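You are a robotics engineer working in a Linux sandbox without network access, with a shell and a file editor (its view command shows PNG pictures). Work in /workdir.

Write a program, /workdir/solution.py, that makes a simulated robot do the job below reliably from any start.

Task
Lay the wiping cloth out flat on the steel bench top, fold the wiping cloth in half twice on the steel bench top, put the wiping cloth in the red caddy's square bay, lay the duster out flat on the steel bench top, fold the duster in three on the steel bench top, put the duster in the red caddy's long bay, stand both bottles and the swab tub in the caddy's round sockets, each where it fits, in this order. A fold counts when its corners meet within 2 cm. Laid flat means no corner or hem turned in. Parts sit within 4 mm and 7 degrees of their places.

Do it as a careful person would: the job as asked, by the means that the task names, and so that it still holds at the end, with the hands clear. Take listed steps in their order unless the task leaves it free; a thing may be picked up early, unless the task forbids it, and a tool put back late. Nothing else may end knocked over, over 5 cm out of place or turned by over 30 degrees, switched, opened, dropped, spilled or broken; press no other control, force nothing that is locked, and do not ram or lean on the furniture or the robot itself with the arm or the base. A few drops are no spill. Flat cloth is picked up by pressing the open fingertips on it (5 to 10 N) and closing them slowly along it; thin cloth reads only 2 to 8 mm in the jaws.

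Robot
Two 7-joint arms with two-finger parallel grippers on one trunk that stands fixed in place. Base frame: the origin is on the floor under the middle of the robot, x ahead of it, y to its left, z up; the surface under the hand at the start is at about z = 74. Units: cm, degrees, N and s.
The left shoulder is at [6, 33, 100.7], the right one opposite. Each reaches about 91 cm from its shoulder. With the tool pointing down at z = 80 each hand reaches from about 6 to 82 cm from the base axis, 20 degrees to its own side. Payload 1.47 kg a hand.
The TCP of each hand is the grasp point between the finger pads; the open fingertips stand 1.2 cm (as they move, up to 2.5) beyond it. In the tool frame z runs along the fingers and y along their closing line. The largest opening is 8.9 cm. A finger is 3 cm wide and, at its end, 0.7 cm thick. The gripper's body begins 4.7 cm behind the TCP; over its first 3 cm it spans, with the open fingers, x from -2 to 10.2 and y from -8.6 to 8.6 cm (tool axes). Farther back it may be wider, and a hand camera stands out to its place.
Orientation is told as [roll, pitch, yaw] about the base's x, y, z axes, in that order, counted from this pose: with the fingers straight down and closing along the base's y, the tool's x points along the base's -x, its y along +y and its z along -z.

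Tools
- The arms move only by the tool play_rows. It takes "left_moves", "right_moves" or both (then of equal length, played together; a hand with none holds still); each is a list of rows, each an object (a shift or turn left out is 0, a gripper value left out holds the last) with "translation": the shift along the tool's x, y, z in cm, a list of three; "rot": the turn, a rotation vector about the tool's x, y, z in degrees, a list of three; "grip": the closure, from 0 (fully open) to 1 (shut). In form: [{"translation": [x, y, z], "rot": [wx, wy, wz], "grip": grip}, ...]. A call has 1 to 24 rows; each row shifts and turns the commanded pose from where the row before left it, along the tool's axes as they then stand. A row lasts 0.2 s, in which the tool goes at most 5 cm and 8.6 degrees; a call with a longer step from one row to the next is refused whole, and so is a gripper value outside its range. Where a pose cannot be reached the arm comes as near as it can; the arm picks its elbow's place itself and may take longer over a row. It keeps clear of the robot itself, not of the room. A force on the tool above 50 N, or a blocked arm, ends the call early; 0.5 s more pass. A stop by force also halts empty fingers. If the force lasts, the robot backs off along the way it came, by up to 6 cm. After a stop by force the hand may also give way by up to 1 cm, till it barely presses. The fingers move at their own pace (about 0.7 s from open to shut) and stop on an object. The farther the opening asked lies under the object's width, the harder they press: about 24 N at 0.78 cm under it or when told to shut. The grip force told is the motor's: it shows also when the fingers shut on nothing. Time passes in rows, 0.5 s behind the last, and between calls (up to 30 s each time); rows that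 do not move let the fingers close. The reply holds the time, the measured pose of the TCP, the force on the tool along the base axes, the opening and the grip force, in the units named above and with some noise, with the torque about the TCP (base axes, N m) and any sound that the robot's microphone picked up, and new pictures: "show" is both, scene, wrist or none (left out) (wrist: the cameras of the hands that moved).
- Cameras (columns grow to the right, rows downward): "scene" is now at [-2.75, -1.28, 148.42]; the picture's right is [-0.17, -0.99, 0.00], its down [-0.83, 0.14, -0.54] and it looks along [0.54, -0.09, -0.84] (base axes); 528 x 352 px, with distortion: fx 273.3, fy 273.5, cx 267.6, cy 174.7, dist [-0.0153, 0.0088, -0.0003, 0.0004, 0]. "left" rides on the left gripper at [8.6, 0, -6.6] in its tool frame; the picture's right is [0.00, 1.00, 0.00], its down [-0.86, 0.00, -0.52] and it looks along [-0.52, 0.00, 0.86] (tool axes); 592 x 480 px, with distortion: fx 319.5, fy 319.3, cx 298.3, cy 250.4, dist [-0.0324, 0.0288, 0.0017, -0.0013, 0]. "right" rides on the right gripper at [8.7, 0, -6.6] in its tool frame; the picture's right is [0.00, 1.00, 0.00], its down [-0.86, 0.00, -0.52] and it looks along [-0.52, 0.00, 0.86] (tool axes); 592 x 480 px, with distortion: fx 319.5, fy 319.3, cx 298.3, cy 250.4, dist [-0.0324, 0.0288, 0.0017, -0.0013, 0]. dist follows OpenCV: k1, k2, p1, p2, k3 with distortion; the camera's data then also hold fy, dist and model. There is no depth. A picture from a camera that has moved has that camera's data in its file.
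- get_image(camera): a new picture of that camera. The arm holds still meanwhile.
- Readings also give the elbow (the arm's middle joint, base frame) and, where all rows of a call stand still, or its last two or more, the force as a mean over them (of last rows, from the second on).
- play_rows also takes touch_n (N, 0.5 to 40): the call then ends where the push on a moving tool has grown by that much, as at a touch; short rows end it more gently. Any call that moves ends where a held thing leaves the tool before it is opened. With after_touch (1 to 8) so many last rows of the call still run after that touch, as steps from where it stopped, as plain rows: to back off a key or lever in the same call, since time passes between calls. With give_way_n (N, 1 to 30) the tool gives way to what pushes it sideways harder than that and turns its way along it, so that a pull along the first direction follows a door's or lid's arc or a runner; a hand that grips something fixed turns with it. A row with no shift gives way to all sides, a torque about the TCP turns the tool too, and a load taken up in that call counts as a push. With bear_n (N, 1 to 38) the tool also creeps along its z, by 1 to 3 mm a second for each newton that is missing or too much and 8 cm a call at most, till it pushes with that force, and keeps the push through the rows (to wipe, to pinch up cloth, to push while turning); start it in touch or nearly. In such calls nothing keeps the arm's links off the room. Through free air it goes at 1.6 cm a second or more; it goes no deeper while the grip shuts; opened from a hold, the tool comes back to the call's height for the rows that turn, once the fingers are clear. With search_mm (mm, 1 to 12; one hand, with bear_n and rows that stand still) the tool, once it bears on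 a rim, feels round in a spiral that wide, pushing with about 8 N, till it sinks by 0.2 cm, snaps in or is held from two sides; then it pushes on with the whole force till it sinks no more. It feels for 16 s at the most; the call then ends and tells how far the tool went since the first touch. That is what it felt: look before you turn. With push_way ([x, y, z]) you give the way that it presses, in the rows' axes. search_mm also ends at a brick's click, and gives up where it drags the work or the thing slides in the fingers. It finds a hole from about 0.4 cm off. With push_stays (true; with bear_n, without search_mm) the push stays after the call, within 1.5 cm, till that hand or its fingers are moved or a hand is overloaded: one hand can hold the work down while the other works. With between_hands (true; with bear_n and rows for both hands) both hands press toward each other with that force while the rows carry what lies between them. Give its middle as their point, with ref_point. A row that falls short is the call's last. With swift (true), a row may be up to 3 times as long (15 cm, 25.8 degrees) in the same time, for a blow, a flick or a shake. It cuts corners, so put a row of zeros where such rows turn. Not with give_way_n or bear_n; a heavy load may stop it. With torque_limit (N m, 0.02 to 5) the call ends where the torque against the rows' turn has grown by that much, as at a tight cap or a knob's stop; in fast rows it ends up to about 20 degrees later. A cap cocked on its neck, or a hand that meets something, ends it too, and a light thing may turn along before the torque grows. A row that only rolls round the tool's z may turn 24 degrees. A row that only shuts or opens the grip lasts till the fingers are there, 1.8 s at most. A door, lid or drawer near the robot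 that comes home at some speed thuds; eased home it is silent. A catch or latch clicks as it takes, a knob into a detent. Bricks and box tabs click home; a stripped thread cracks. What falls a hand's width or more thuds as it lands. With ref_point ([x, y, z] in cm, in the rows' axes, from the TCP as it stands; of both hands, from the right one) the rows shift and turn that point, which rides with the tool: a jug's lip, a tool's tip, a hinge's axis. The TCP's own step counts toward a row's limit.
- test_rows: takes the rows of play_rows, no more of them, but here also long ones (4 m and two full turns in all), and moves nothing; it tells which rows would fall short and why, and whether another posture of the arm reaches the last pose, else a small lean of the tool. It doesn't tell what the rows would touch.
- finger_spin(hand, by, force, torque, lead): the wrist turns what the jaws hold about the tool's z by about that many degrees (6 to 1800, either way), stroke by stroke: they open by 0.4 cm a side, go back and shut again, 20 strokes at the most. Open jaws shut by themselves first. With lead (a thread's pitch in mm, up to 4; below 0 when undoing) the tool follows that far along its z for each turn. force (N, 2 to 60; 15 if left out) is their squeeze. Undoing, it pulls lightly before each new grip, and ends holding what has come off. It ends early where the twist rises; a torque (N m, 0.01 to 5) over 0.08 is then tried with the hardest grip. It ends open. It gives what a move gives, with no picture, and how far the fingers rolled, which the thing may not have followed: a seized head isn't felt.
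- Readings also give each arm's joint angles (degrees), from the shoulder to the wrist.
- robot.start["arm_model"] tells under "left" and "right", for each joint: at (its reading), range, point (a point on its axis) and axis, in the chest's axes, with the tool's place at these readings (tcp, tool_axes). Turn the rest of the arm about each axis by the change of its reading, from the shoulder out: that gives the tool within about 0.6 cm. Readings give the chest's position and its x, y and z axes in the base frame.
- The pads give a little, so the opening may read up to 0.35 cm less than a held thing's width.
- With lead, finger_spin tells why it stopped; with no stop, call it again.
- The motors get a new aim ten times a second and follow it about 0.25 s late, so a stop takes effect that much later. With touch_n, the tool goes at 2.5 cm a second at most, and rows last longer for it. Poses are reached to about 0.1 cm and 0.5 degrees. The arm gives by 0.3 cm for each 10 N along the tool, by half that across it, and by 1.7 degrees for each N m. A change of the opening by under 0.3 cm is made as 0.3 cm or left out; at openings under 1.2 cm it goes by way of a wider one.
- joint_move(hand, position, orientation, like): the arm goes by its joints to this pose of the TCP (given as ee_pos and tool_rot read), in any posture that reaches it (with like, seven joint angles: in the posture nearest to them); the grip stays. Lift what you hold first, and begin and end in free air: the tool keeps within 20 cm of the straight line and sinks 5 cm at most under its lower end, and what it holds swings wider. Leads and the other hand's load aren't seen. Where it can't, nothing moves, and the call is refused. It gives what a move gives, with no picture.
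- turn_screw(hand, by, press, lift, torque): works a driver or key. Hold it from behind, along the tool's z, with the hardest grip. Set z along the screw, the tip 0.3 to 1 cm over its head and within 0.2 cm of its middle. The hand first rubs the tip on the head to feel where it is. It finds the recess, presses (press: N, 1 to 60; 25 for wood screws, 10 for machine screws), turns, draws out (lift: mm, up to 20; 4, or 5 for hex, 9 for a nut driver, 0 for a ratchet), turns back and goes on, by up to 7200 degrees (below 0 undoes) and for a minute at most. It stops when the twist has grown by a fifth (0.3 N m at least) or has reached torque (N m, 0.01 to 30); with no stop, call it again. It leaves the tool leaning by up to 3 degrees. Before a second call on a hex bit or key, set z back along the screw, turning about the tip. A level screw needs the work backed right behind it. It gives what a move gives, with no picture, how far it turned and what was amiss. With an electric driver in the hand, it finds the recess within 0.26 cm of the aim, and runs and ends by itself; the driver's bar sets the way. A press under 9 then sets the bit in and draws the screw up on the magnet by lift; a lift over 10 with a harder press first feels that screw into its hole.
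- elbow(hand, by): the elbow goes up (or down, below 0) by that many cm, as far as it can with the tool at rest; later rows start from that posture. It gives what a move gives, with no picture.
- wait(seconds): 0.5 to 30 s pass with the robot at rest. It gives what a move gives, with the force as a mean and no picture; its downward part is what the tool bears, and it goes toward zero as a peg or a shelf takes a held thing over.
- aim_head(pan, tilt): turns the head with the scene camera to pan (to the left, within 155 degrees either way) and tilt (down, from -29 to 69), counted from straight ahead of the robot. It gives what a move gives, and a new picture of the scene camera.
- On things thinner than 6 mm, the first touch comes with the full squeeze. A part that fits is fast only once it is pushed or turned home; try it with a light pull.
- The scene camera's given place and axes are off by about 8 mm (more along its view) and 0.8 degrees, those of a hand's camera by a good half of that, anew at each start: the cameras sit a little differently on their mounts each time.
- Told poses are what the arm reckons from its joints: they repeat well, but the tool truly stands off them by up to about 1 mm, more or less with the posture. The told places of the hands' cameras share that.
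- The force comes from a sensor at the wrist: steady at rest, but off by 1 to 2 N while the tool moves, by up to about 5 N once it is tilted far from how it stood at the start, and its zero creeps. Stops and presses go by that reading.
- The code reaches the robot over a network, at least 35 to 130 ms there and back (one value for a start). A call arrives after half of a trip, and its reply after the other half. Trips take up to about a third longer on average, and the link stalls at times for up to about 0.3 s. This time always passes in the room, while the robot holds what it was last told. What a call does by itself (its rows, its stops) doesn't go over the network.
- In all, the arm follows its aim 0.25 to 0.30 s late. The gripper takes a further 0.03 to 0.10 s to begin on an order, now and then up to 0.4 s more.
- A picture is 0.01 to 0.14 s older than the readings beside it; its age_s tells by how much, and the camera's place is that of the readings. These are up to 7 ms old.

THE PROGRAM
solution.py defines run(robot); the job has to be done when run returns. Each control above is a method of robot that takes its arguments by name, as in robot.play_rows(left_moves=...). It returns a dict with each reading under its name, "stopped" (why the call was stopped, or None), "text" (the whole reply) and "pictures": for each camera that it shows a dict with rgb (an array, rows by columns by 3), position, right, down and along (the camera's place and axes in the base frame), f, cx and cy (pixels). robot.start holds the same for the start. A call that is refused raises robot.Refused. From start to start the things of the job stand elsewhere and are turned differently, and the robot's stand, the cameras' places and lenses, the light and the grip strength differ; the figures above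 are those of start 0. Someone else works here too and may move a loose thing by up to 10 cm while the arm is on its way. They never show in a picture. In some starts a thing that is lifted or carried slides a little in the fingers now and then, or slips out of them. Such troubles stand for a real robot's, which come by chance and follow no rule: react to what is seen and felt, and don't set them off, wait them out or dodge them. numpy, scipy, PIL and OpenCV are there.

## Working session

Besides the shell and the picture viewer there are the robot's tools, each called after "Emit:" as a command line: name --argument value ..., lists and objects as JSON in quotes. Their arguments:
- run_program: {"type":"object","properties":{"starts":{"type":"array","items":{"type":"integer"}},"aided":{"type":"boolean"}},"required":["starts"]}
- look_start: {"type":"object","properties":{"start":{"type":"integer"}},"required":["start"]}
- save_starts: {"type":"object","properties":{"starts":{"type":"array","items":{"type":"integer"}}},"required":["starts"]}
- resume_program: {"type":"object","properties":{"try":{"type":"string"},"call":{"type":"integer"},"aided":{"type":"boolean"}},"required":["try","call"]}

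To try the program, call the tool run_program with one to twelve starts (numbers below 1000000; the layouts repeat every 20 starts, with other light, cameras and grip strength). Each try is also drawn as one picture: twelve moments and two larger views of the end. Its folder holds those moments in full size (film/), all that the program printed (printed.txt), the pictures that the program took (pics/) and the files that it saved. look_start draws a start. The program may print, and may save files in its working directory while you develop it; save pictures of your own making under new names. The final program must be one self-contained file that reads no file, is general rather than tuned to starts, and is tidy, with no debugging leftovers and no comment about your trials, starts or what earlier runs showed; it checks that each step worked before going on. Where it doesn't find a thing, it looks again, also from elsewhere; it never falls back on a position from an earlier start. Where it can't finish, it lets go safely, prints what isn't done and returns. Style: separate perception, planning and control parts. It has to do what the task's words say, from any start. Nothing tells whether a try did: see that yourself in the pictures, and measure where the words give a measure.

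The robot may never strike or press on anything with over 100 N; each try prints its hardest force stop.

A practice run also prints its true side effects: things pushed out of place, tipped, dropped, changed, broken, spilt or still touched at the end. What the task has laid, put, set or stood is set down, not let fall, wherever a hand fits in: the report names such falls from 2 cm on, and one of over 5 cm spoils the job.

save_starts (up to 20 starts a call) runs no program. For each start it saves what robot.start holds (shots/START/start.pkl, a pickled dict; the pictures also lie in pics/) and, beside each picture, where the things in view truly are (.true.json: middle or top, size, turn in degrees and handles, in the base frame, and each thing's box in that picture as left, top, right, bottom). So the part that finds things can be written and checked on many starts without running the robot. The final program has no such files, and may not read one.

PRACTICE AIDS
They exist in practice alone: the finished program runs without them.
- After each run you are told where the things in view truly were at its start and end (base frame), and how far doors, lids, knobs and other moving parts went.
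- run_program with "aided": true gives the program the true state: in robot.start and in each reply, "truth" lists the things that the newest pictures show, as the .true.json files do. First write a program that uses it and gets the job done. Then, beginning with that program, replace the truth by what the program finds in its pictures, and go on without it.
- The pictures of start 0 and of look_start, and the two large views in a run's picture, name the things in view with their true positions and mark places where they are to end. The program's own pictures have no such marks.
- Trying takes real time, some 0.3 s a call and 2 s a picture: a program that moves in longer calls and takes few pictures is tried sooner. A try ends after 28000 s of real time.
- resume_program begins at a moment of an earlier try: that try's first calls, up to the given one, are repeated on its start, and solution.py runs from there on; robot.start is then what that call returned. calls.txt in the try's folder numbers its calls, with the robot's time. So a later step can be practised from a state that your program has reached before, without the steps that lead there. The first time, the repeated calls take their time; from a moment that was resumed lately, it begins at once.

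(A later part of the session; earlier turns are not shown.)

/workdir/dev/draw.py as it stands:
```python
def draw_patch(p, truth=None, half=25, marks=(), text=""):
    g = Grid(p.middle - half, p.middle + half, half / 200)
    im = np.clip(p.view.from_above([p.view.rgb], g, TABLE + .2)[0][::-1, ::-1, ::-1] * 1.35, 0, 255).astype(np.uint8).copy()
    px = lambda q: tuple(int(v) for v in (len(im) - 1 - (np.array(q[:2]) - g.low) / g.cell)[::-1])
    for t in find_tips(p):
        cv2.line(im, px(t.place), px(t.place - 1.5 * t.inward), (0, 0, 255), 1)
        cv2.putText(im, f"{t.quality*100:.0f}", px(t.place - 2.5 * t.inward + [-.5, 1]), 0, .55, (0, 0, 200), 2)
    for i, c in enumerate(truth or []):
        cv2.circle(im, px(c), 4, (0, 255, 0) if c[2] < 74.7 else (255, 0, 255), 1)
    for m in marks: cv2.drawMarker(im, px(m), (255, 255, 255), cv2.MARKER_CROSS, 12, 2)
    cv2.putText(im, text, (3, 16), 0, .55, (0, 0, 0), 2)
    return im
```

View /workdir/pics/m.png

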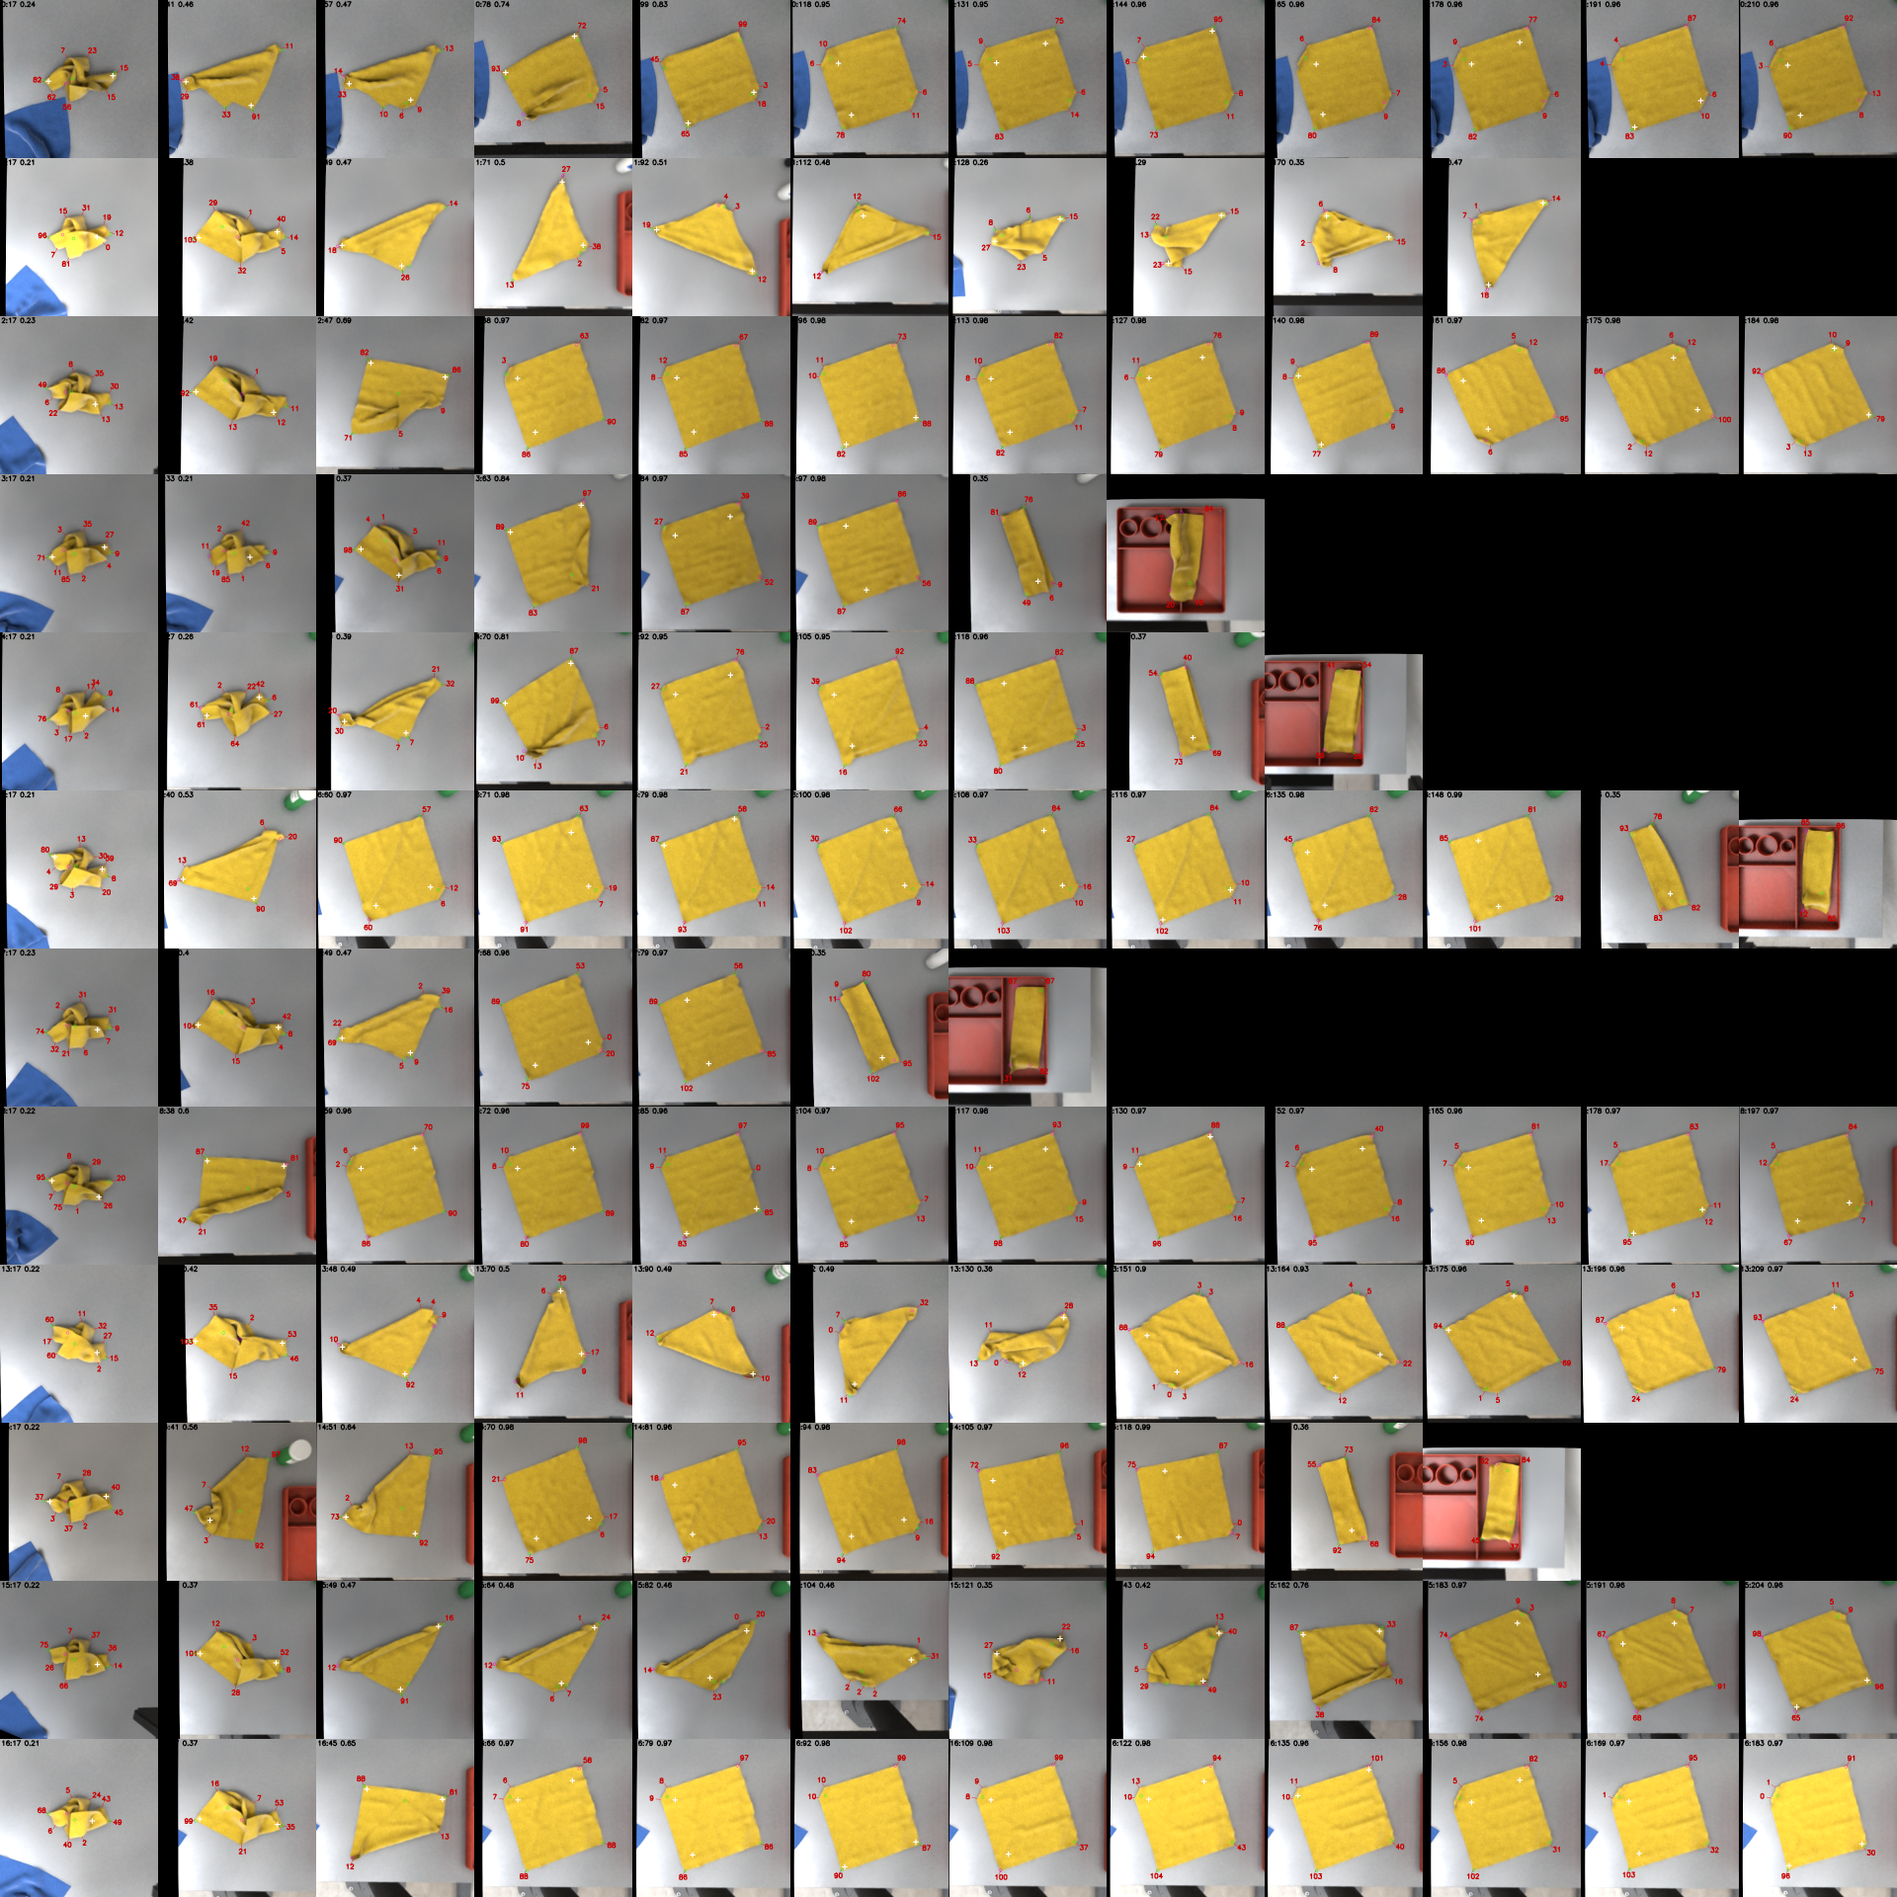

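```bash
cd /workdir; ls; wc -l src/* dev/*.py; cat dev/build.sh; cat src/a_head.py src/b_view.py
```

```text
__pycache__
dev
pics
runs
shots
solution.py
src
start0
    62 src/a_head.py
   113 src/b_view.py
   111 src/c_caddy.py
   176 src/d_cloth.py
   146 src/f_plan.py
   181 src/g_clothplan.py
   230 src/h_arms.py
   256 src/j_cloth.py
     8 dev/b2.py
    12 dev/bench1.py
    18 dev/cal1.py
    33 dev/cal2.py
    27 dev/cloth1.py
    16 dev/corners.py
    12 dev/draw.py
    27 dev/e1.py
    10 dev/e10.py
    36 dev/e11.py
    20 dev/e12.py
    15 dev/e13.py
    14 dev/e14.py
    13 dev/e15.py
    14 dev/e16.py
    30 dev/e2.py
    13 dev/e3.py
    31 dev/e4.py
    12 dev/e5.py
    14 dev/e6.py
     7 dev/e7.py
    18 dev/e8.py
    34 dev/e9.py
   111 dev/hooks.py
    14 dev/hues.py
    33 dev/kin.py
   107 dev/lib0.py
   181 dev/lib1.py
    10 dev/look1.py
    14 dev/m1.py
    39 dev/m2.py
    63 dev/m3.py
    51 dev/m4.py
    33 dev/m5.py
    13 dev/mont.py
     7 dev/off.py
    22 dev/r1.py
    15 dev/sheet.py
    25 dev/t.py
  2447 total
#!/bin/bash
cd /workdir; cat src/*.py dev/draw.py dev/hooks.py dev/$1.py > solution.py; python3 -m py_compile solution.py
"""Flatten, fold and stow two cloths, then stand two bottles and a tub in the caddy.

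Perception turns pictures into outlines and places, planning picks grips and paths,
control moves the arms, and the job strings them together. Units: cm, degrees, N, s.
"""
import contextlib
import itertools
import math
from dataclasses import dataclass, field, replace

import cv2
import numpy as np
from scipy.ndimage import map_coordinates
from scipy.optimize import least_squares
from scipy.spatial.transform import Rotation

HANDS = ("left", "right")
TABLE = 74.0
RIM = TABLE + 3.0
CADDY_FLOOR = TABLE + 0.4
CADDY_FOOT = TABLE + 0.75


class Trouble(Exception):
    """A step did not work."""


class Slip(Trouble):
    """A held thing was lost or had to be put down on the way."""


class OutOfTime(Exception):
    """The job has to be given up."""


def unit(v):
    return np.asarray(v, float) / max(np.linalg.norm(v), 1e-9)


def apart(a, b):
    return float(np.linalg.norm(np.asarray(a, float) - b))


def at(xy, z):
    return np.array([xy[0], xy[1], z], float)


def heading(v):
    return math.degrees(math.atan2(v[1], v[0]))


def toward(angle):
    return np.array([math.cos(math.radians(angle)), math.sin(math.radians(angle))])


def across(v):
    return np.array([-v[1], v[0]], float)


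def wrap(angle, about=0.0, period=360.0):
    return (angle - about + period / 2) % period - period / 2 + about


# ================================================================ perception

HUES = {"red": (-15, 14), "orange": (16, 30), "yellow": (31, 62), "green": (100, 165), "blue": (200, 245)}


class View:
    """A picture with its camera. `mount` corrects the told place and axes of the camera."""

    def __init__(self, picture, camera, mount=np.zeros(6)):
        self.camera = camera
        self.lens = np.array([[picture["f"], 0, picture["cx"]],
                              [0, picture.get("fy", picture["f"]), picture["cy"]], [0, 0, 1.0]])
        self.distortion = np.array(picture.get("dist", np.zeros(5)), float)
        self.told_place = np.array(picture["position"], float)
        self.told_axes = np.column_stack([picture["right"], picture["down"], picture["along"]])
        self.remount(mount)

        rgb = cv2.GaussianBlur(np.asarray(picture["rgb"], np.float32), (0, 0), 0.7)
        greys = rgb[::4, ::4].reshape(-1, 3)
        greys = greys[(np.ptp(greys, axis=1) < 0.25 * greys.max(1)) & (greys.max(1) > 45) & (greys.max(1) < 240)]
        self.level = 120.0
        if len(greys) > 200:
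            rgb /= np.median(greys / greys.mean(1, keepdims=True), axis=0).astype(np.float32)
            self.level = float(np.median(greys))
        self.rgb = rgb
        self.bright = rgb.max(2)
        self.chroma = self.bright - rgb.min(2)
        self.purity = self.chroma / (self.bright + 15)
        self.hue = wrap(cv2.cvtColor(rgb / 255, cv2.COLOR_RGB2HSV)[..., 0], about=150)
        self.clear = self._uncovered()

    def remount(self, mount):
        self.place = self.told_place + self.told_axes @ mount[:3]
        self.axes = self.told_axes @ Rotation.from_rotvec(mount[3:], degrees=True).as_matrix()

    def _uncovered(self):
        """The part of the picture that is neither its border nor covered by the hand's fingers."""
        clear = np.zeros(self.bright.shape, bool)
        clear[3:-3, 3:-3] = True
        if self.camera in HANDS:
            dark = (self.bright < 0.55 * self.level) & (self.purity < 0.3)
            dark[:int(self.lens[1, 2])] = False
            dark = cv2.morphologyEx(dark.astype(np.uint8), cv2.MORPH_OPEN, disc(3))
            clear &= cv2.dilate(cv2.morphologyEx(dark, cv2.MORPH_CLOSE, disc(8)), disc(4)) == 0
        return clear

    def coloured(self, colour):
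        """A mask of one colour whose border lies where the colour has faded by half."""
        low, high = HUES[colour]
        in_hue = (self.hue > low) & (self.hue < high)
        core = cv2.morphologyEx((in_hue & (self.purity > 0.32)).astype(np.uint8), cv2.MORPH_OPEN, disc(1))
        strongest = cv2.dilate(self.chroma * core, disc(2))
        fringe = in_hue & (strongest > 0) & (self.chroma > 0.5 * strongest)
        return (fringe | (cv2.erode(core, disc(1)) > 0)).astype(np.uint8)

    def rays(self, pixels):
        flat = cv2.undistortPoints(np.asarray(pixels, float).reshape(-1, 1, 2), self.lens, self.distortion)
        return np.column_stack([flat[:, 0], np.ones(len(flat))])

    def hit(self, rays, z):
        """Where rays, given in the camera's axes, meet the level plane at height z."""
        way = rays @ self.axes.T
        return self.place[:2] + way[:, :2] * ((z - self.place[2]) / np.minimum(way[:, 2], -1e-3))[:, None]

    def pixels(self, points):
        local = (np.asarray(points, float) - self.place) @ self.axes
        x, y = (np.clip(local[..., i] / np.maximum(local[..., 2], 1e-3), -2, 2) for i in (0, 1))
        k1, k2, p1, p2, k3 = self.distortion
        r2 = x * x + y * y
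        gain = 1 + r2 * (k1 + r2 * (k2 + r2 * k3))
        u = x * gain + 2 * p1 * x * y + p2 * (r2 + 2 * x * x)
        v = y * gain + p1 * (r2 + 2 * y * y) + 2 * p2 * x * y
        return np.stack([u * self.lens[0, 0] + self.lens[0, 2], v * self.lens[1, 1] + self.lens[1, 2]], -1)

    def from_above(self, images, grid, z):
        """Images of this view as they lie on a level grid at height z; 0 outside of the picture."""
        uv = self.pixels(grid.points(z)).astype(np.float32)
        return [cv2.remap(image.astype(np.float32), uv[..., 0], uv[..., 1], cv2.INTER_LINEAR) for image in images]

    def outline(self, mask):
        """Pixels on the true border of the largest patch of a mask, without those where it is cut off."""
        contours = cv2.findContours(mask, cv2.RETR_EXTERNAL, cv2.CHAIN_APPROX_NONE)[0]
        if not contours:
            return np.zeros((0, 2))
        border = max(contours, key=cv2.contourArea)[:, 0]
        along = (np.roll(border, -3, 0) - np.roll(border, 3, 0)).astype(float)
        outward = np.column_stack([-along[:, 1], along[:, 0]]) / np.maximum(np.hypot(*along.T), 1e-6)[:, None]
        return (border + 0.45 * outward)[self.clear[border[:, 1], border[:, 0]]]


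def disc(radius):
    return cv2.getStructuringElement(cv2.MORPH_ELLIPSE, (2 * radius + 1, 2 * radius + 1))


@dataclass
class Grid:
    """Square cells on the level: rows run along x, columns along y."""
    low: np.ndarray
    high: np.ndarray
    cell: float

    def points(self, z):
        x, y = np.meshgrid(*(np.arange(self.low[i], self.high[i], self.cell) for i in (0, 1)), indexing="ij")
        return np.stack([x, y, np.full_like(x, z)], -1)

    def places(self, pixels):
        return self.low + np.asarray(pixels, float)[..., ::-1] * self.cell

    def read(self, image, places):
        index = (np.asarray(places, float) - self.low) / self.cell
        return map_coordinates(image, np.moveaxis(index, -1, 0), order=1)
```

```bash
cd /workdir; cat src/c_caddy.py src/d_cloth.py
```

```text
CADDY_ROUNDING = 1.2
BENCH_SIZE = (70.0, 128.0)


@dataclass
class Caddy:
    middle: np.ndarray
    turn: float
    half: np.ndarray

    @property
    def axes(self):
        return np.array([toward(self.turn), toward(self.turn + 90)])

    def gap(self, places):
        """Signed distance from the outer wall."""
        over = np.abs((np.atleast_2d(places) - self.middle) @ self.axes.T) - (self.half - CADDY_ROUNDING)
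        return np.hypot(*np.maximum(over, 0).T) + np.minimum(over.max(1), 0) - CADDY_ROUNDING

    def corners(self):
        return self.middle + (np.array([[1, 1], [1, -1], [-1, -1], [-1, 1]]) * self.half) @ self.axes


def rough_caddy(view):
    """The caddy from one picture, or None."""
    border = view.outline(view.coloured("red"))
    if len(border) < 100:
        return None
    middle, size, turn = cv2.minAreaRect(view.hit(view.rays(border), RIM).astype(np.float32))
    if not (20 < min(size) and max(size) < 45):
        return None
    half = np.array(size if abs(wrap(turn, period=180)) < 45 else size[::-1]) / 2
    return Caddy(np.array(middle), wrap(turn, period=90), half)


def fit_mounts(misfit, start, views, cameras):
    """Least squares over a thing's own values and the mounts of the named cameras."""
    count = len(start)

    def mounts_in(values):
        return dict(zip(cameras, values[count:].reshape(-1, 6)))

    def whole_misfit(values):
        for camera, mount in mounts_in(values).items():
            for view in views:
                if view.camera == camera:
                    view.remount(mount)
        return np.concatenate([misfit(values[:count]), 0.12 * values[count:]])

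    values = np.concatenate([start, np.zeros(6 * len(cameras))])
    for scale in (1.0, 0.1):
        values = least_squares(whole_misfit, values, loss="cauchy", f_scale=scale, max_nfev=40).x
    return values[:count], mounts_in(values), float(np.median(np.abs(whole_misfit(values))))


def fit_caddy(views, guess, cameras=()):
    """Fit the caddy to its outlines. With cameras named, their mounts and its size are fitted too."""
    borders = [(view, view.outline(view.coloured("red"))[::4]) for view in views]
    seen = [(view, view.rays(border)) for view, border in borders if len(border) > 25]
    if not seen:
        raise Trouble("the caddy is not in view")

    def caddy_of(values):
        return Caddy(values[:2], float(values[2]), values[3:] if cameras else guess.half)

    def misfit(values):
        caddy = caddy_of(values)
        return np.concatenate([np.minimum(caddy.gap(view.hit(rays, CADDY_FOOT)), caddy.gap(view.hit(rays, RIM)))
                               for view, rays in seen])

    start = np.concatenate([guess.middle, [guess.turn], guess.half if cameras else []])
    values, mounts, scatter = fit_mounts(misfit, start, views, cameras)
    if scatter > 0.25:
        raise Trouble("the caddy's outline doesn't fit")
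    return caddy_of(values), mounts


@dataclass
class Bench:
    near: float
    far: float
    right: float
    left: float

    def margin(self, places):
        """How far inside of the nearest edge the worst of these places lies."""
        x, y = np.atleast_2d(places)[:, :2].T
        return float(np.min([x - self.near, self.far - x, y - self.right, self.left - y]))


def find_bench(view, caddy):
    """The bench from the first long straight edges before the caddy and to its left."""
    low, high = caddy.corners().min(0), caddy.corners().max(0)
    grid = Grid(low - [45, 5], high + [45, 125], 0.4)
    picture, inside = view.from_above([np.log(view.rgb + 20), view.clear & (view.purity < 0.3)], grid, TABLE)
    picture = cv2.GaussianBlur(picture, (0, 0), 1.0)
    inside = cv2.erode((inside > 0.99).astype(np.float32), disc(6))

    def first_edge(axis, lines, span):
        step = np.linalg.norm(np.roll(picture, 2, axis) - np.roll(picture, -2, axis), axis=2) * inside
        places = np.stack(np.meshgrid(lines, span, indexing="ij"), -1)
        strength = np.percentile(grid.read(step, places if axis == 0 else places[..., ::-1]), 35, axis=1)
        for k in range(len(lines) - 4):
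            if strength[k] > max(0.05, 3 * np.median(strength[:k + 20])) and strength[k] >= strength[k:k + 4].max():
                return float(lines[k])
        raise Trouble("the bench's edges are not in view")

    near = first_edge(0, np.arange(low[0] + 12, low[0] - 40, -0.4), np.linspace(high[1] + 2, high[1] + 50, 80))
    left = first_edge(1, np.arange(high[1] + 10, high[1] + 120, 0.4), np.linspace(near + 4, near + 60, 80))
    return Bench(near, near + BENCH_SIZE[0], left - BENCH_SIZE[1], left)

@dataclass
class Tip:
    """A point that stands out of a cloth's outline. `quality` tells how much it looks like a bare corner."""
    place: np.ndarray
    inward: np.ndarray
    index: int
    quality: float


@dataclass
class Patch:
    """A cloth as seen from above. The outline runs anticlockwise in even steps."""
    outline: np.ndarray
    area: float
    middle: np.ndarray
    deepest: np.ndarray
    whole: bool
    grid: Grid
    inside: np.ndarray
    creases: np.ndarray
    view: View

    def roughness(self, places):
        """The share of these places that shows a hem, fold or wrinkle."""
        return float(np.mean(self.grid.read(self.creases, places) > 0.09))

    def box(self):
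        """Middle, direction of the longer side, length and width of the tightest rectangle."""
        middle, size, turn = cv2.minAreaRect(self.outline.astype(np.float32))
        return np.array(middle), toward(turn if size[0] > size[1] else turn + 90), max(size), min(size)


OUTLINE_STEP = 0.15


def find_patch(view, colour, area, height=0.2):
    """The largest patch of a colour over an area (a Bench), or None."""
    grid = Grid(np.array([area.near, area.right]) - 4, np.array([area.far, area.left]) + 4, OUTLINE_STEP)
    mask, clear, shade = view.from_above([view.coloured(colour), view.clear, np.log(view.bright + 10)],
                                         grid, TABLE + height)
    mask = (cv2.GaussianBlur(mask, (0, 0), 0.8) > 0.5).astype(np.uint8)
    contours = cv2.findContours(cv2.morphologyEx(mask, cv2.MORPH_CLOSE, disc(2)),
                                cv2.RETR_EXTERNAL, cv2.CHAIN_APPROX_NONE)[0]
    contour = max(contours, key=cv2.contourArea, default=None)
    if contour is None or cv2.contourArea(contour) * grid.cell ** 2 < 45:
        return None
    inside = cv2.drawContours(np.zeros_like(mask), [contour], 0, 1, -1)
    depth = cv2.distanceTransform(inside, cv2.DIST_L2, 3)
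    outline = even_outline(grid.places(contour[:, 0]))
    shade = cv2.GaussianBlur(shade, (0, 0), 1.3)
    creases = np.hypot(*np.gradient(shade)) / grid.cell * 0.5 * (depth > 4)
    return Patch(outline=outline, area=float(cv2.contourArea(outline.astype(np.float32))),
                 middle=grid.places(np.argwhere(inside).mean(0)[::-1]),
                 deepest=grid.places(np.unravel_index(depth.argmax(), depth.shape)[::-1]),
                 whole=bool(clear[cv2.dilate(inside, disc(2)) > 0].min() > 0.5),
                 grid=grid, inside=depth * grid.cell, creases=creases, view=view)


def even_outline(points):
    """A closed line through the middles of a patch's outer cells, moved out onto its border and evenly spaced."""
    if cv2.contourArea(points.astype(np.float32), oriented=True) < 0:
        points = points[::-1]
    points = (np.roll(points, 1, 0) + 2 * points + np.roll(points, -1, 0)) / 4
    along = np.roll(points, -2, 0) - np.roll(points, 2, 0)
    points = points + 0.45 * OUTLINE_STEP * along[:, ::-1] * [1, -1] / np.maximum(np.hypot(*along.T), 1e-6)[:, None]
    closed = np.vstack([points, points[:1]])
    length = np.concatenate([[0], np.cumsum(np.hypot(*np.diff(closed, axis=0).T))])
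    return np.column_stack([np.interp(np.arange(0, length[-1], OUTLINE_STEP), length, closed[:, i]) for i in (0, 1)])


def fit_line(points):
    """A point on the best line, its direction from the first point to the last, and the points' scatter."""
    middle = points.mean(0)
    _, spread, axes = np.linalg.svd(points - middle, full_matrices=False)
    return middle, axes[0] * np.sign(axes[0] @ (points[-1] - points[0]) + 1e-9), spread[1] / math.sqrt(len(points))


def crossing(first, second):
    (p, u), (q, v) = first[:2], second[:2]
    slant = across(u) @ v
    return p + u * (across(q - p) @ v) / slant if abs(slant) > 0.05 else (p + q) / 2


def find_tips(patch):
    """The points that stand out of the outline, best first."""
    line, count = patch.outline, len(patch.outline)
    reach = round(2.2 / OUTLINE_STEP)
    before, after = np.roll(line, reach, 0) - line, np.roll(line, -reach, 0) - line
    opening = np.degrees(np.arctan2(after[:, 0] * before[:, 1] - after[:, 1] * before[:, 0],
                                    (after * before).sum(1))) % 360
    tips = []
    for i in np.argsort(opening):
        if opening[i] > 150:
            break
        if opening[i] > opening[np.arange(i - reach, i + reach + 1) % count].min():
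            continue
        arms = [fit_line(line[(i + way * np.arange(4, 27)) % count]) for way in (1, -1)]
        inward = unit(after[i] / apart(after[i], 0) + before[i] / apart(before[i], 0))
        angle = math.degrees(math.acos(np.clip(arms[0][1] @ arms[1][1], -1, 1)))
        blunt = apart(crossing(*arms), line[i])
        fan = np.array([line[i] + r * toward(heading(inward) + a) for r in np.arange(1.2, 5.5, 0.3)
                        for a in np.linspace(-0.35, 0.35, 9) * min(angle, 100)])
        corner_like = math.exp(-((angle - 88) / 28) ** 2 - (blunt / 0.9) ** 2 - ((arms[0][2] + arms[1][2]) / 0.22) ** 2)
        quality = corner_like * (1 - 0.6 * min(1.0, 2.5 * patch.roughness(fan))) + 0.002 * (150 - opening[i])
        tips.append(Tip(line[i], inward, int(i), quality))
    return sorted(tips, key=lambda tip: -tip.quality)


@dataclass
class Quad:
    """Four straight sides fitted to an outline; the corners run anticlockwise."""
    corners: np.ndarray
    dents: np.ndarray
    waviness: float

    @property
    def sides(self):
        return np.hypot(*(np.roll(self.corners, -1, 0) - self.corners).T)

    @property
    def middle(self):
        return self.corners.mean(0)

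    @property
    def skew(self):
        return abs(apart(self.corners[0], self.corners[2]) - apart(self.corners[1], self.corners[3]))


def fit_quad(patch):
    """The patch as a quadrangle, or None. `dents` tells how far the cloth falls short of each corner."""
    middle, along, length, width = patch.box()
    if patch.area < 0.75 * length * width:
        return None
    corners = middle + (np.array([[1, 1], [-1, 1], [-1, -1], [1, -1]]) * [length / 2, width / 2]) @ [along, across(along)]
    for band in (3.0, 1.2):
        lines, waviness = [], 0.0
        for a, b in zip(corners, np.roll(corners, -1, 0)):
            share = (patch.outline - a) @ (b - a) / apart(a, b) ** 2
            near = np.abs((patch.outline - a) @ across(unit(b - a))) < band
            points = patch.outline[near & (share > 0.17) & (share < 0.83)]
            if len(points) < 0.4 * apart(a, b) / OUTLINE_STEP:
                return None
            lines.append(fit_line(points))
            waviness = max(waviness, np.abs((points - lines[-1][0]) @ across(lines[-1][1])).max())
        corners = np.array([crossing(lines[k - 1], lines[k]) for k in range(4)])
    dents = np.array([max(0.0, ((patch.outline - corner) @ unit(corners.mean(0) - corner)).min()) for corner in corners])
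    return Quad(corners, dents, float(waviness))


def quad_tips(patch, quad):
    """The tips of a cloth that lies almost open."""
    tips = []
    for k, (corner, dent) in enumerate(zip(quad.corners, quad.dents)):
        arms = [unit(quad.corners[(k + way) % 4] - corner) for way in (1, -1)]
        inward = unit(arms[0] + arms[1])
        place = corner + max(dent - 0.2, 0) * inward
        fan = [place + r * toward(heading(inward) + a) for r in np.arange(1.2, 5.5, 0.3) for a in range(-30, 31, 10)]
        quality = math.exp(-dent / 2.5 - 4 * abs(arms[0] @ arms[1])) * (1 - 0.6 * min(1.0, 2.5 * patch.roughness(fan)))
        tips.append(Tip(place, inward, int(np.hypot(*(patch.outline - place).T).argmin()), quality))
    return tips


def lies_as_seen(patch, view, colour, spot):
    """Whether a close view of a spot agrees with the patch."""
    along = np.roll(patch.outline, -6, 0) - np.roll(patch.outline, 6, 0)
    inward = along[:, ::-1] * [-1, 1] / np.maximum(np.hypot(*along.T), 1e-6)[:, None]
    near = np.hypot(*(patch.outline - spot).T) < 12
    mask, agreed = view.coloured(colour), []
    for depth in (1.3, -2.0):
        places = (patch.outline + depth * inward)[near]
        places = places[(patch.grid.read(patch.inside, places) > 0.8) == (depth > 0)]
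        u, v = np.round(view.pixels(np.column_stack([places, np.full(len(places), TABLE + 0.3)]))).astype(int).T
        u, v = np.clip(u, 0, mask.shape[1] - 1), np.clip(v, 0, mask.shape[0] - 1)
        agreed += list(((mask[v, u] > 0) == (depth > 0))[view.clear[v, u]])
    return len(agreed) < 20 or np.mean(agreed) > 0.8
```

```bash
cd /workdir; cat src/f_plan.py src/g_clothplan.py
```

```text
# ================================================================ planning

SHOULDERS = {"left": np.array([6.0, 33.0, 100.7]), "right": np.array([6.0, -33.0, 100.7])}
UPPER_ARM, FOREARM, WRIST_BEHIND, WRIST_ASIDE = 29.8, 35.1, 24.7, 7.6
NEAREST = 22.5
FINGERTIP = 2.45
WIDEST = 8.9
TRAVEL_HEIGHT = TABLE + 16.0


@dataclass
class Pose:
    """A hand: the point between its shut fingertips, its turn about the vertical, the way its fingers
    swing out of the vertical (a level vector in degrees), and its opening (None keeps it)."""
    tip: np.ndarray
    yaw: float
    lean: np.ndarray = field(default_factory=lambda: np.zeros(2))
    gap: float = None

    @property
    def axes(self):
        tilt = Rotation.from_rotvec([self.lean[1], -self.lean[0], 0], degrees=True)
        return (tilt * Rotation.from_euler("z", self.yaw, degrees=True)).as_matrix() @ np.diag([-1.0, 1.0, -1.0])

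    @property
    def tcp(self):
        return self.tip - FINGERTIP * self.axes[:, 2]

    @property
    def xy(self):
        return self.tip[:2]

    def but(self, **changes):
        return replace(self, **changes)

    def moved(self, shift=(0.0, 0.0), up=0.0):
        return self.but(tip=self.tip + at(shift, up))

    def raised_to(self, z):
        return self.but(tip=at(self.tip, z))

    def blend(self, other, share):
        return Pose(self.tip + share * (other.tip - self.tip), self.yaw + share * (other.yaw - self.yaw),
                    self.lean + share * (other.lean - self.lean), other.gap)


def fingers_short(gap):
    """How far the fingertips draw back as the hand opens."""
    return FINGERTIP - float(np.interp(gap, [0, 2.2, 4.0, 6.2, 8.9], [2.44, 2.53, 2.44, 2.08, 1.25]))


def wrist_of(hand, pose):
    along = pose.axes[:, 2]
    behind = pose.tcp - WRIST_BEHIND * along
    back = SHOULDERS[hand] - behind
    return behind + WRIST_ASIDE * unit(back - (back @ along) * along)


def too_near(hand, pose):
    return apart((pose.tcp - WRIST_BEHIND * pose.axes[:, 2])[:2], SHOULDERS[hand][:2]) < NEAREST


def in_reach(hand, pose):
    return apart(wrist_of(hand, pose), SHOULDERS[hand]) < UPPER_ARM + FOREARM - 1.5 and not too_near(hand, pose)


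def within_reach(hand, pose):
    """The pose, leaning from or toward the shoulder as much as it takes to reach it."""
    way = unit(pose.xy - SHOULDERS[hand][:2]) * (-1 if too_near(hand, pose) else 1)
    for lean in range(0, 50, 2):
        leaning = pose.but(lean=pose.lean + lean * way)
        if in_reach(hand, leaning):
            break
    return leaning


def middle_yaw(hand, place):
    """The yaw in the middle of the wrist's range."""
    return 180 + heading(np.asarray(place)[:2] - SHOULDERS[hand][:2])


def wrist_strain(hand, pose):
    return abs(pose.yaw - middle_yaw(hand, pose.tip))


def upright_posture(hand, pose):
    """Rough joint angles for a pose, with the elbow above the line from the shoulder to the hand."""
    side = 1 if hand == "left" else -1
    to_wrist = wrist_of(hand, pose) - SHOULDERS[hand]
    span = min(apart(to_wrist, 0), UPPER_ARM + FOREARM)
    rise = math.degrees(math.asin(to_wrist[2] / apart(to_wrist, 0)))
    at_shoulder = math.degrees(math.acos((UPPER_ARM ** 2 + span ** 2 - FOREARM ** 2) / (2 * UPPER_ARM * span)))
    at_elbow = math.degrees(math.acos((UPPER_ARM ** 2 + FOREARM ** 2 - span ** 2) / (2 * UPPER_ARM * FOREARM)))
    pitch, bend = 80 - rise - at_shoulder, 198 - at_elbow
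    lean = pose.lean @ unit(to_wrist[:2])
    return [-side * heading(to_wrist), pitch, 0.0, bend, 0.0, 180 - pitch - bend - lean,
            side * (pose.yaw - middle_yaw(hand, pose.tip))]


def closing_yaw(hand, place, direction):
    """The easiest yaw at which the fingers close along a direction."""
    return wrap(heading(direction) - 90, middle_yaw(hand, place), 180)


def bulk(hand, pose):
    """Spheres (x, y, z, radius) that hold a hand, its camera and its forearm."""
    half = (WIDEST if pose.gap is None else pose.gap) / 2
    own = np.array([[0, half, 1, 1.6], [0, -half, 1, 1.6], [0, half, -2, 1.8], [0, -half, -2, 1.8],
                    [0, half + 1.6, -6, 2.4], [0, -half - 1.6, -6, 2.4], [8.6, 0, -7.8, 3.2], [6, 0, -11, 3.0],
                    [0, 0, -12, 5.4], [0, 0, -16, 5.4], [0, 0, -20, 5.4], [0, 0, -25, 5.4]], float)
    own[:, :3] = pose.tcp + own[:, :3] @ pose.axes.T
    wrist = wrist_of(hand, pose)
    span = min(apart(wrist, SHOULDERS[hand]), UPPER_ARM + FOREARM)
    back = unit(SHOULDERS[hand] - wrist)
    along = (FOREARM ** 2 + span ** 2 - UPPER_ARM ** 2) / (2 * span)
    elbow = wrist + along * back + math.sqrt(max(FOREARM ** 2 - along ** 2, 0)) * unit([0, 0, 1] - back[2] * back)
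    return np.vstack([own, [[*(wrist + share * (elbow - wrist)), 6.0] for share in (0, 0.2, 0.4, 0.6, 0.8)]])


def room_between(first, second):
    """The smallest gap between two sets of spheres."""
    return float((np.linalg.norm(first[:, None, :3] - second[:, :3], axis=2) - first[:, 3:] - second[:, 3]).min())


def hands_room(poses):
    return room_between(*(bulk(hand, poses[hand]) for hand in HANDS))


def view_pose(hand, place, yaw, height):
    """A pose from which the hand's camera, `height` above the bench, has a place in the middle of its free view."""
    pose = Pose(at(place, TABLE + height - 9.0), yaw, gap=WIDEST)
    return within_reach(hand, pose.moved(-toward(yaw) * (0.33 * height - 8.6)))


def aside(hand, pose):
    """A place on the hand's own side where it can turn freely."""
    return Pose(np.array([38.0, 38.0 if hand == "left" else -20.0, max(pose.tip[2], TRAVEL_HEIGHT + 5)]), pose.yaw)


def side_by_side(middle, line, span, yaws):
    """Both hands on a line that runs from the right one to the left one; close hands lean apart."""
    lean = float(np.interp(span, [10, 20], [14, 0]))
    return {hand: Pose(middle + at(way * line * span / 2, 0), yaws[hand], -way * lean * line)
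            for hand, way in zip(HANDS, (1, -1))}


@dataclass
class Cloth:
    name: str
    colour: str
    side: float


WIPING_CLOTH = Cloth("wiping cloth", "blue", 29.7)
DUSTER = Cloth("duster", "yellow", 26.9)
LAY_HEADING = 20.0


@dataclass
class Nip:
    """A way to pinch a tip: how far inside of it, how wide, how hard, and how far the hand goes inward meanwhile."""
    inset: float
    gap: float
    force: float
    shift: float


NIPS = (Nip(1.4, 4.0, 7.0, 0.7), Nip(2.0, 5.2, 9.0, 0.7), Nip(4.0, 4.0, 10.0, 1.2))


def work_centre(bench, caddy):
    """A free place on the bench top where the hands reach all corners of a cloth."""
    y = max(caddy.corners()[:, 1].max() + 25, 3.0)
    near_corner = np.array([0.0, y]) + 19.6 * toward(LAY_HEADING + 135) - SHOULDERS["left"][:2]
    clear_of_shoulder = math.sqrt(max((NEAREST + 0.5) ** 2 - near_corner[1] ** 2, 0)) - near_corner[0]
    return np.array([max(bench.near + 22, 44.0, clear_of_shoulder), y])


def unevenness(patch, quad, cloth):
    """By how many cm a cloth is off lying flat; large where it isn't open."""
    if quad is None or patch.area < 0.87 * cloth.side ** 2:
        return 10.0
    return max(quad.dents.max(), 0.7 * (cloth.side - quad.sides.min()), quad.waviness, 0.4 * quad.skew)


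def fold_error(quad, length, width):
    """By how many cm a folded cloth is off a rectangle of the size that it should have."""
    if quad is None:
        return 10.0
    sides = np.roll(quad.sides, int(quad.sides[0] + quad.sides[2] < quad.sides[1] + quad.sides[3]))
    over = sides - [length, width, length, width]
    return max(1.2 * over.max(), -0.8 * over.min(), 0.8 * quad.dents.max(), 1.2 * quad.waviness, 0.7 * quad.skew)


def pinch_poses(hand, spot, direction, gap):
    """The poses in reach that pinch at a spot along a direction with both fingertips level."""
    yaw = closing_yaw(hand, spot, direction)
    poses = [Pose(at(spot, TABLE), yaw + half, lean * toward(yaw), gap)
             for half in (0, -180, 180) for lean in (0, 6, -6, 12, -12, 20, -20)]
    return [pose for pose in poses if wrist_strain(hand, pose) < 155 and in_reach(hand, pose.moved(up=9))]


def easiest_grips(choices, later=lambda hand, pose: pose):
    """One pose a hand from its choices, or None. `later` tells how the hand will stand at the end."""
    def effort(hand, pose):
        strain = wrist_strain(hand, later(hand, pose))
        return max(strain, wrist_strain(hand, pose)) + 8 * apart(pose.lean, 0) + 1000 * (strain > 155)

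    options = [dict(zip(choices, poses)) for poses in itertools.product(*choices.values())]
    for effort_sum, k in sorted((sum(effort(*item) for item in poses.items()), k) for k, poses in enumerate(options)):
        if effort_sum < 1000 and (len(choices) == 1 or hands_room(options[k]) > 1.6):
            return options[k]
    return None


def by_side(first, second, place=lambda thing: thing):
    """Two things, each for the hand on its side."""
    return dict(zip(HANDS, sorted((first, second), key=lambda thing: -place(thing)[1])))


@dataclass
class Spread:
    """Two grips with the ways from them into the cloth, the hands' turns in the air and the way they then draw."""
    nip: Nip
    inward: dict
    grips: dict
    turns: dict
    way: np.ndarray


def rim_between(patch, a, b):
    steps = abs(a.index - b.index)
    return min(steps, len(patch.outline) - steps) * OUTLINE_STEP


def spread_choices(patch, quad, cloth):
    """Pairs of tips with how much they promise to open the cloth."""
    if quad is not None and patch.area > 0.72 * cloth.side ** 2:
        tips = quad_tips(patch, quad)
        return [(a.quality * b.quality * math.exp(-abs(cloth.side - side) / 3), a, b)
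                for a, b, side in zip(tips, tips[1:] + tips[:1], quad.sides)]
    choices = []
    for a, b in itertools.combinations(find_tips(patch), 2):
        span = apart(a.place, b.place) / cloth.side
        hem = abs(rim_between(patch, a, b) / cloth.side - 1) < 0.25
        fit = 0.5 if span > 1.04 else (1.0 if hem else 0.7) * min(1.0, 0.35 + span)
        choices.append(((0.1 + a.quality) * (0.1 + b.quality) * fit, a, b))
    return choices


def ranked_pairs(patch, quad, cloth, released):
    """Pairs of tips, best first. Taking the cloth again where it was just released gains little."""
    def worth(promise, a, b):
        again = sum(any(apart(tip.place, place) < 6 for place in released) for tip in (a, b))
        squarely = abs(unit(a.place - b.place) @ toward(LAY_HEADING + 90))
        return promise * (0.75 + 0.25 * squarely) * (1.0, 0.9, 0.15)[again]

    return sorted(((worth(*choice), *choice[1:]) for choice in spread_choices(patch, quad, cloth)),
                  key=lambda choice: -choice[0])


def plan_spread(patch, a, b, centre, nip):
    """How to spread a cloth by these two tips, or None where the hands can't take both."""
    tips = by_side(a, b, lambda tip: tip.place)
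    spots = {hand: tip.place + nip.inset * tip.inward for hand, tip in tips.items()}
    line = unit(spots["left"] - spots["right"])
    if apart(*spots.values()) < 11.5 or line[1] < 0.2:
        return None
    way = toward(LAY_HEADING) * np.sign((patch.middle - a.place) @ across(line) + 1e-6)
    swing = LAY_HEADING + 90 - heading(line)
    out = {"left": toward(LAY_HEADING + 90), "right": toward(LAY_HEADING - 90)}
    turns = {hand: swing + wrap(heading(out[hand] + way) - heading(-tip.inward) - swing) for hand, tip in tips.items()}
    grips = easiest_grips({hand: pinch_poses(hand, spots[hand], tip.inward, nip.gap) for hand, tip in tips.items()},
                          lambda hand, pose: Pose(at(centre + 12 * out[hand], TABLE), pose.yaw + turns[hand]))
    return Spread(nip, {hand: tip.inward for hand, tip in tips.items()}, grips, turns, way) if grips else None


def plan_smoothing(quad, cloth):
    """Poses, ways out and last openings for smoothing the two neighbouring corners that need it most, or None."""
    def need(k):
        return quad.dents[k] ** 2 + quad.dents[(k + 1) % 4] ** 2 + 0.5 * max(cloth.side - quad.sides[k], 0) ** 2

    for k in sorted(range(4), key=need, reverse=True):
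        corners = by_side(k, (k + 1) % 4, lambda corner: quad.corners[corner])
        outward = {hand: unit(quad.corners[corner] - quad.middle) for hand, corner in corners.items()}
        insets = {hand: float(np.clip(2 * quad.dents[corner] + 2.2, 6.0, 9.0)) for hand, corner in corners.items()}
        poses = easiest_grips({hand: pinch_poses(hand, quad.corners[corner] - insets[hand] * outward[hand], outward[hand], 1.0)
                               for hand, corner in corners.items()})
        if poses:
            return poses, outward, {hand: min(inset + 1.0, 8.6) for hand, inset in insets.items()}
    return None


def drawing_path(end, way, hang, drag, floor=TABLE):
    """Points along which cloth that hangs `hang` below the fingertips is laid down and drawn `drag` further."""
    start = end - way * (hang + drag)
    touch = min(1.5 + drag / 2, 5.0)
    return [at(start, floor + hang + 2.5), at(start + way * touch, floor + hang - 0.5),
            at(end - way * 2.0, floor + 1.6), at(end, floor + 0.8)]


def fold_line(quad, share, way):
    """The line across a quad at a share of its sides that run nearest to `way`.

    Returns its two ends, the way that those sides truly run, and their length."""
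    options = []
    for k in range(4):
        a, b, c, d = np.roll(quad.corners, k, 0)
        options.append((a + share * (d - a), b + share * (c - b), unit(d - a + c - b), (apart(a, d) + apart(b, c)) / 2))
    return max(options, key=lambda option: option[2] @ way)


def line_grips(first, second, gap, inset=2.5):
    """Two grips on a fold line that close across it, or None."""
    line = unit(second - first)
    spots = by_side(first + inset * line, second - inset * line)
    return easiest_grips({hand: pinch_poses(hand, spot, across(line), gap) for hand, spot in spots.items()})


def carried(held, middle, swing=0.0):
    """Hands moved as one, so that the point between their tips is at `middle`, and turned about it."""
    centre = np.mean([pose.tip for pose in held.values()], axis=0)
    turn = Rotation.from_euler("z", swing, degrees=True).as_matrix()
    return {hand: Pose(middle + turn @ (pose.tip - centre), pose.yaw + swing, turn[:2, :2] @ pose.lean)
            for hand, pose in held.items()}
```

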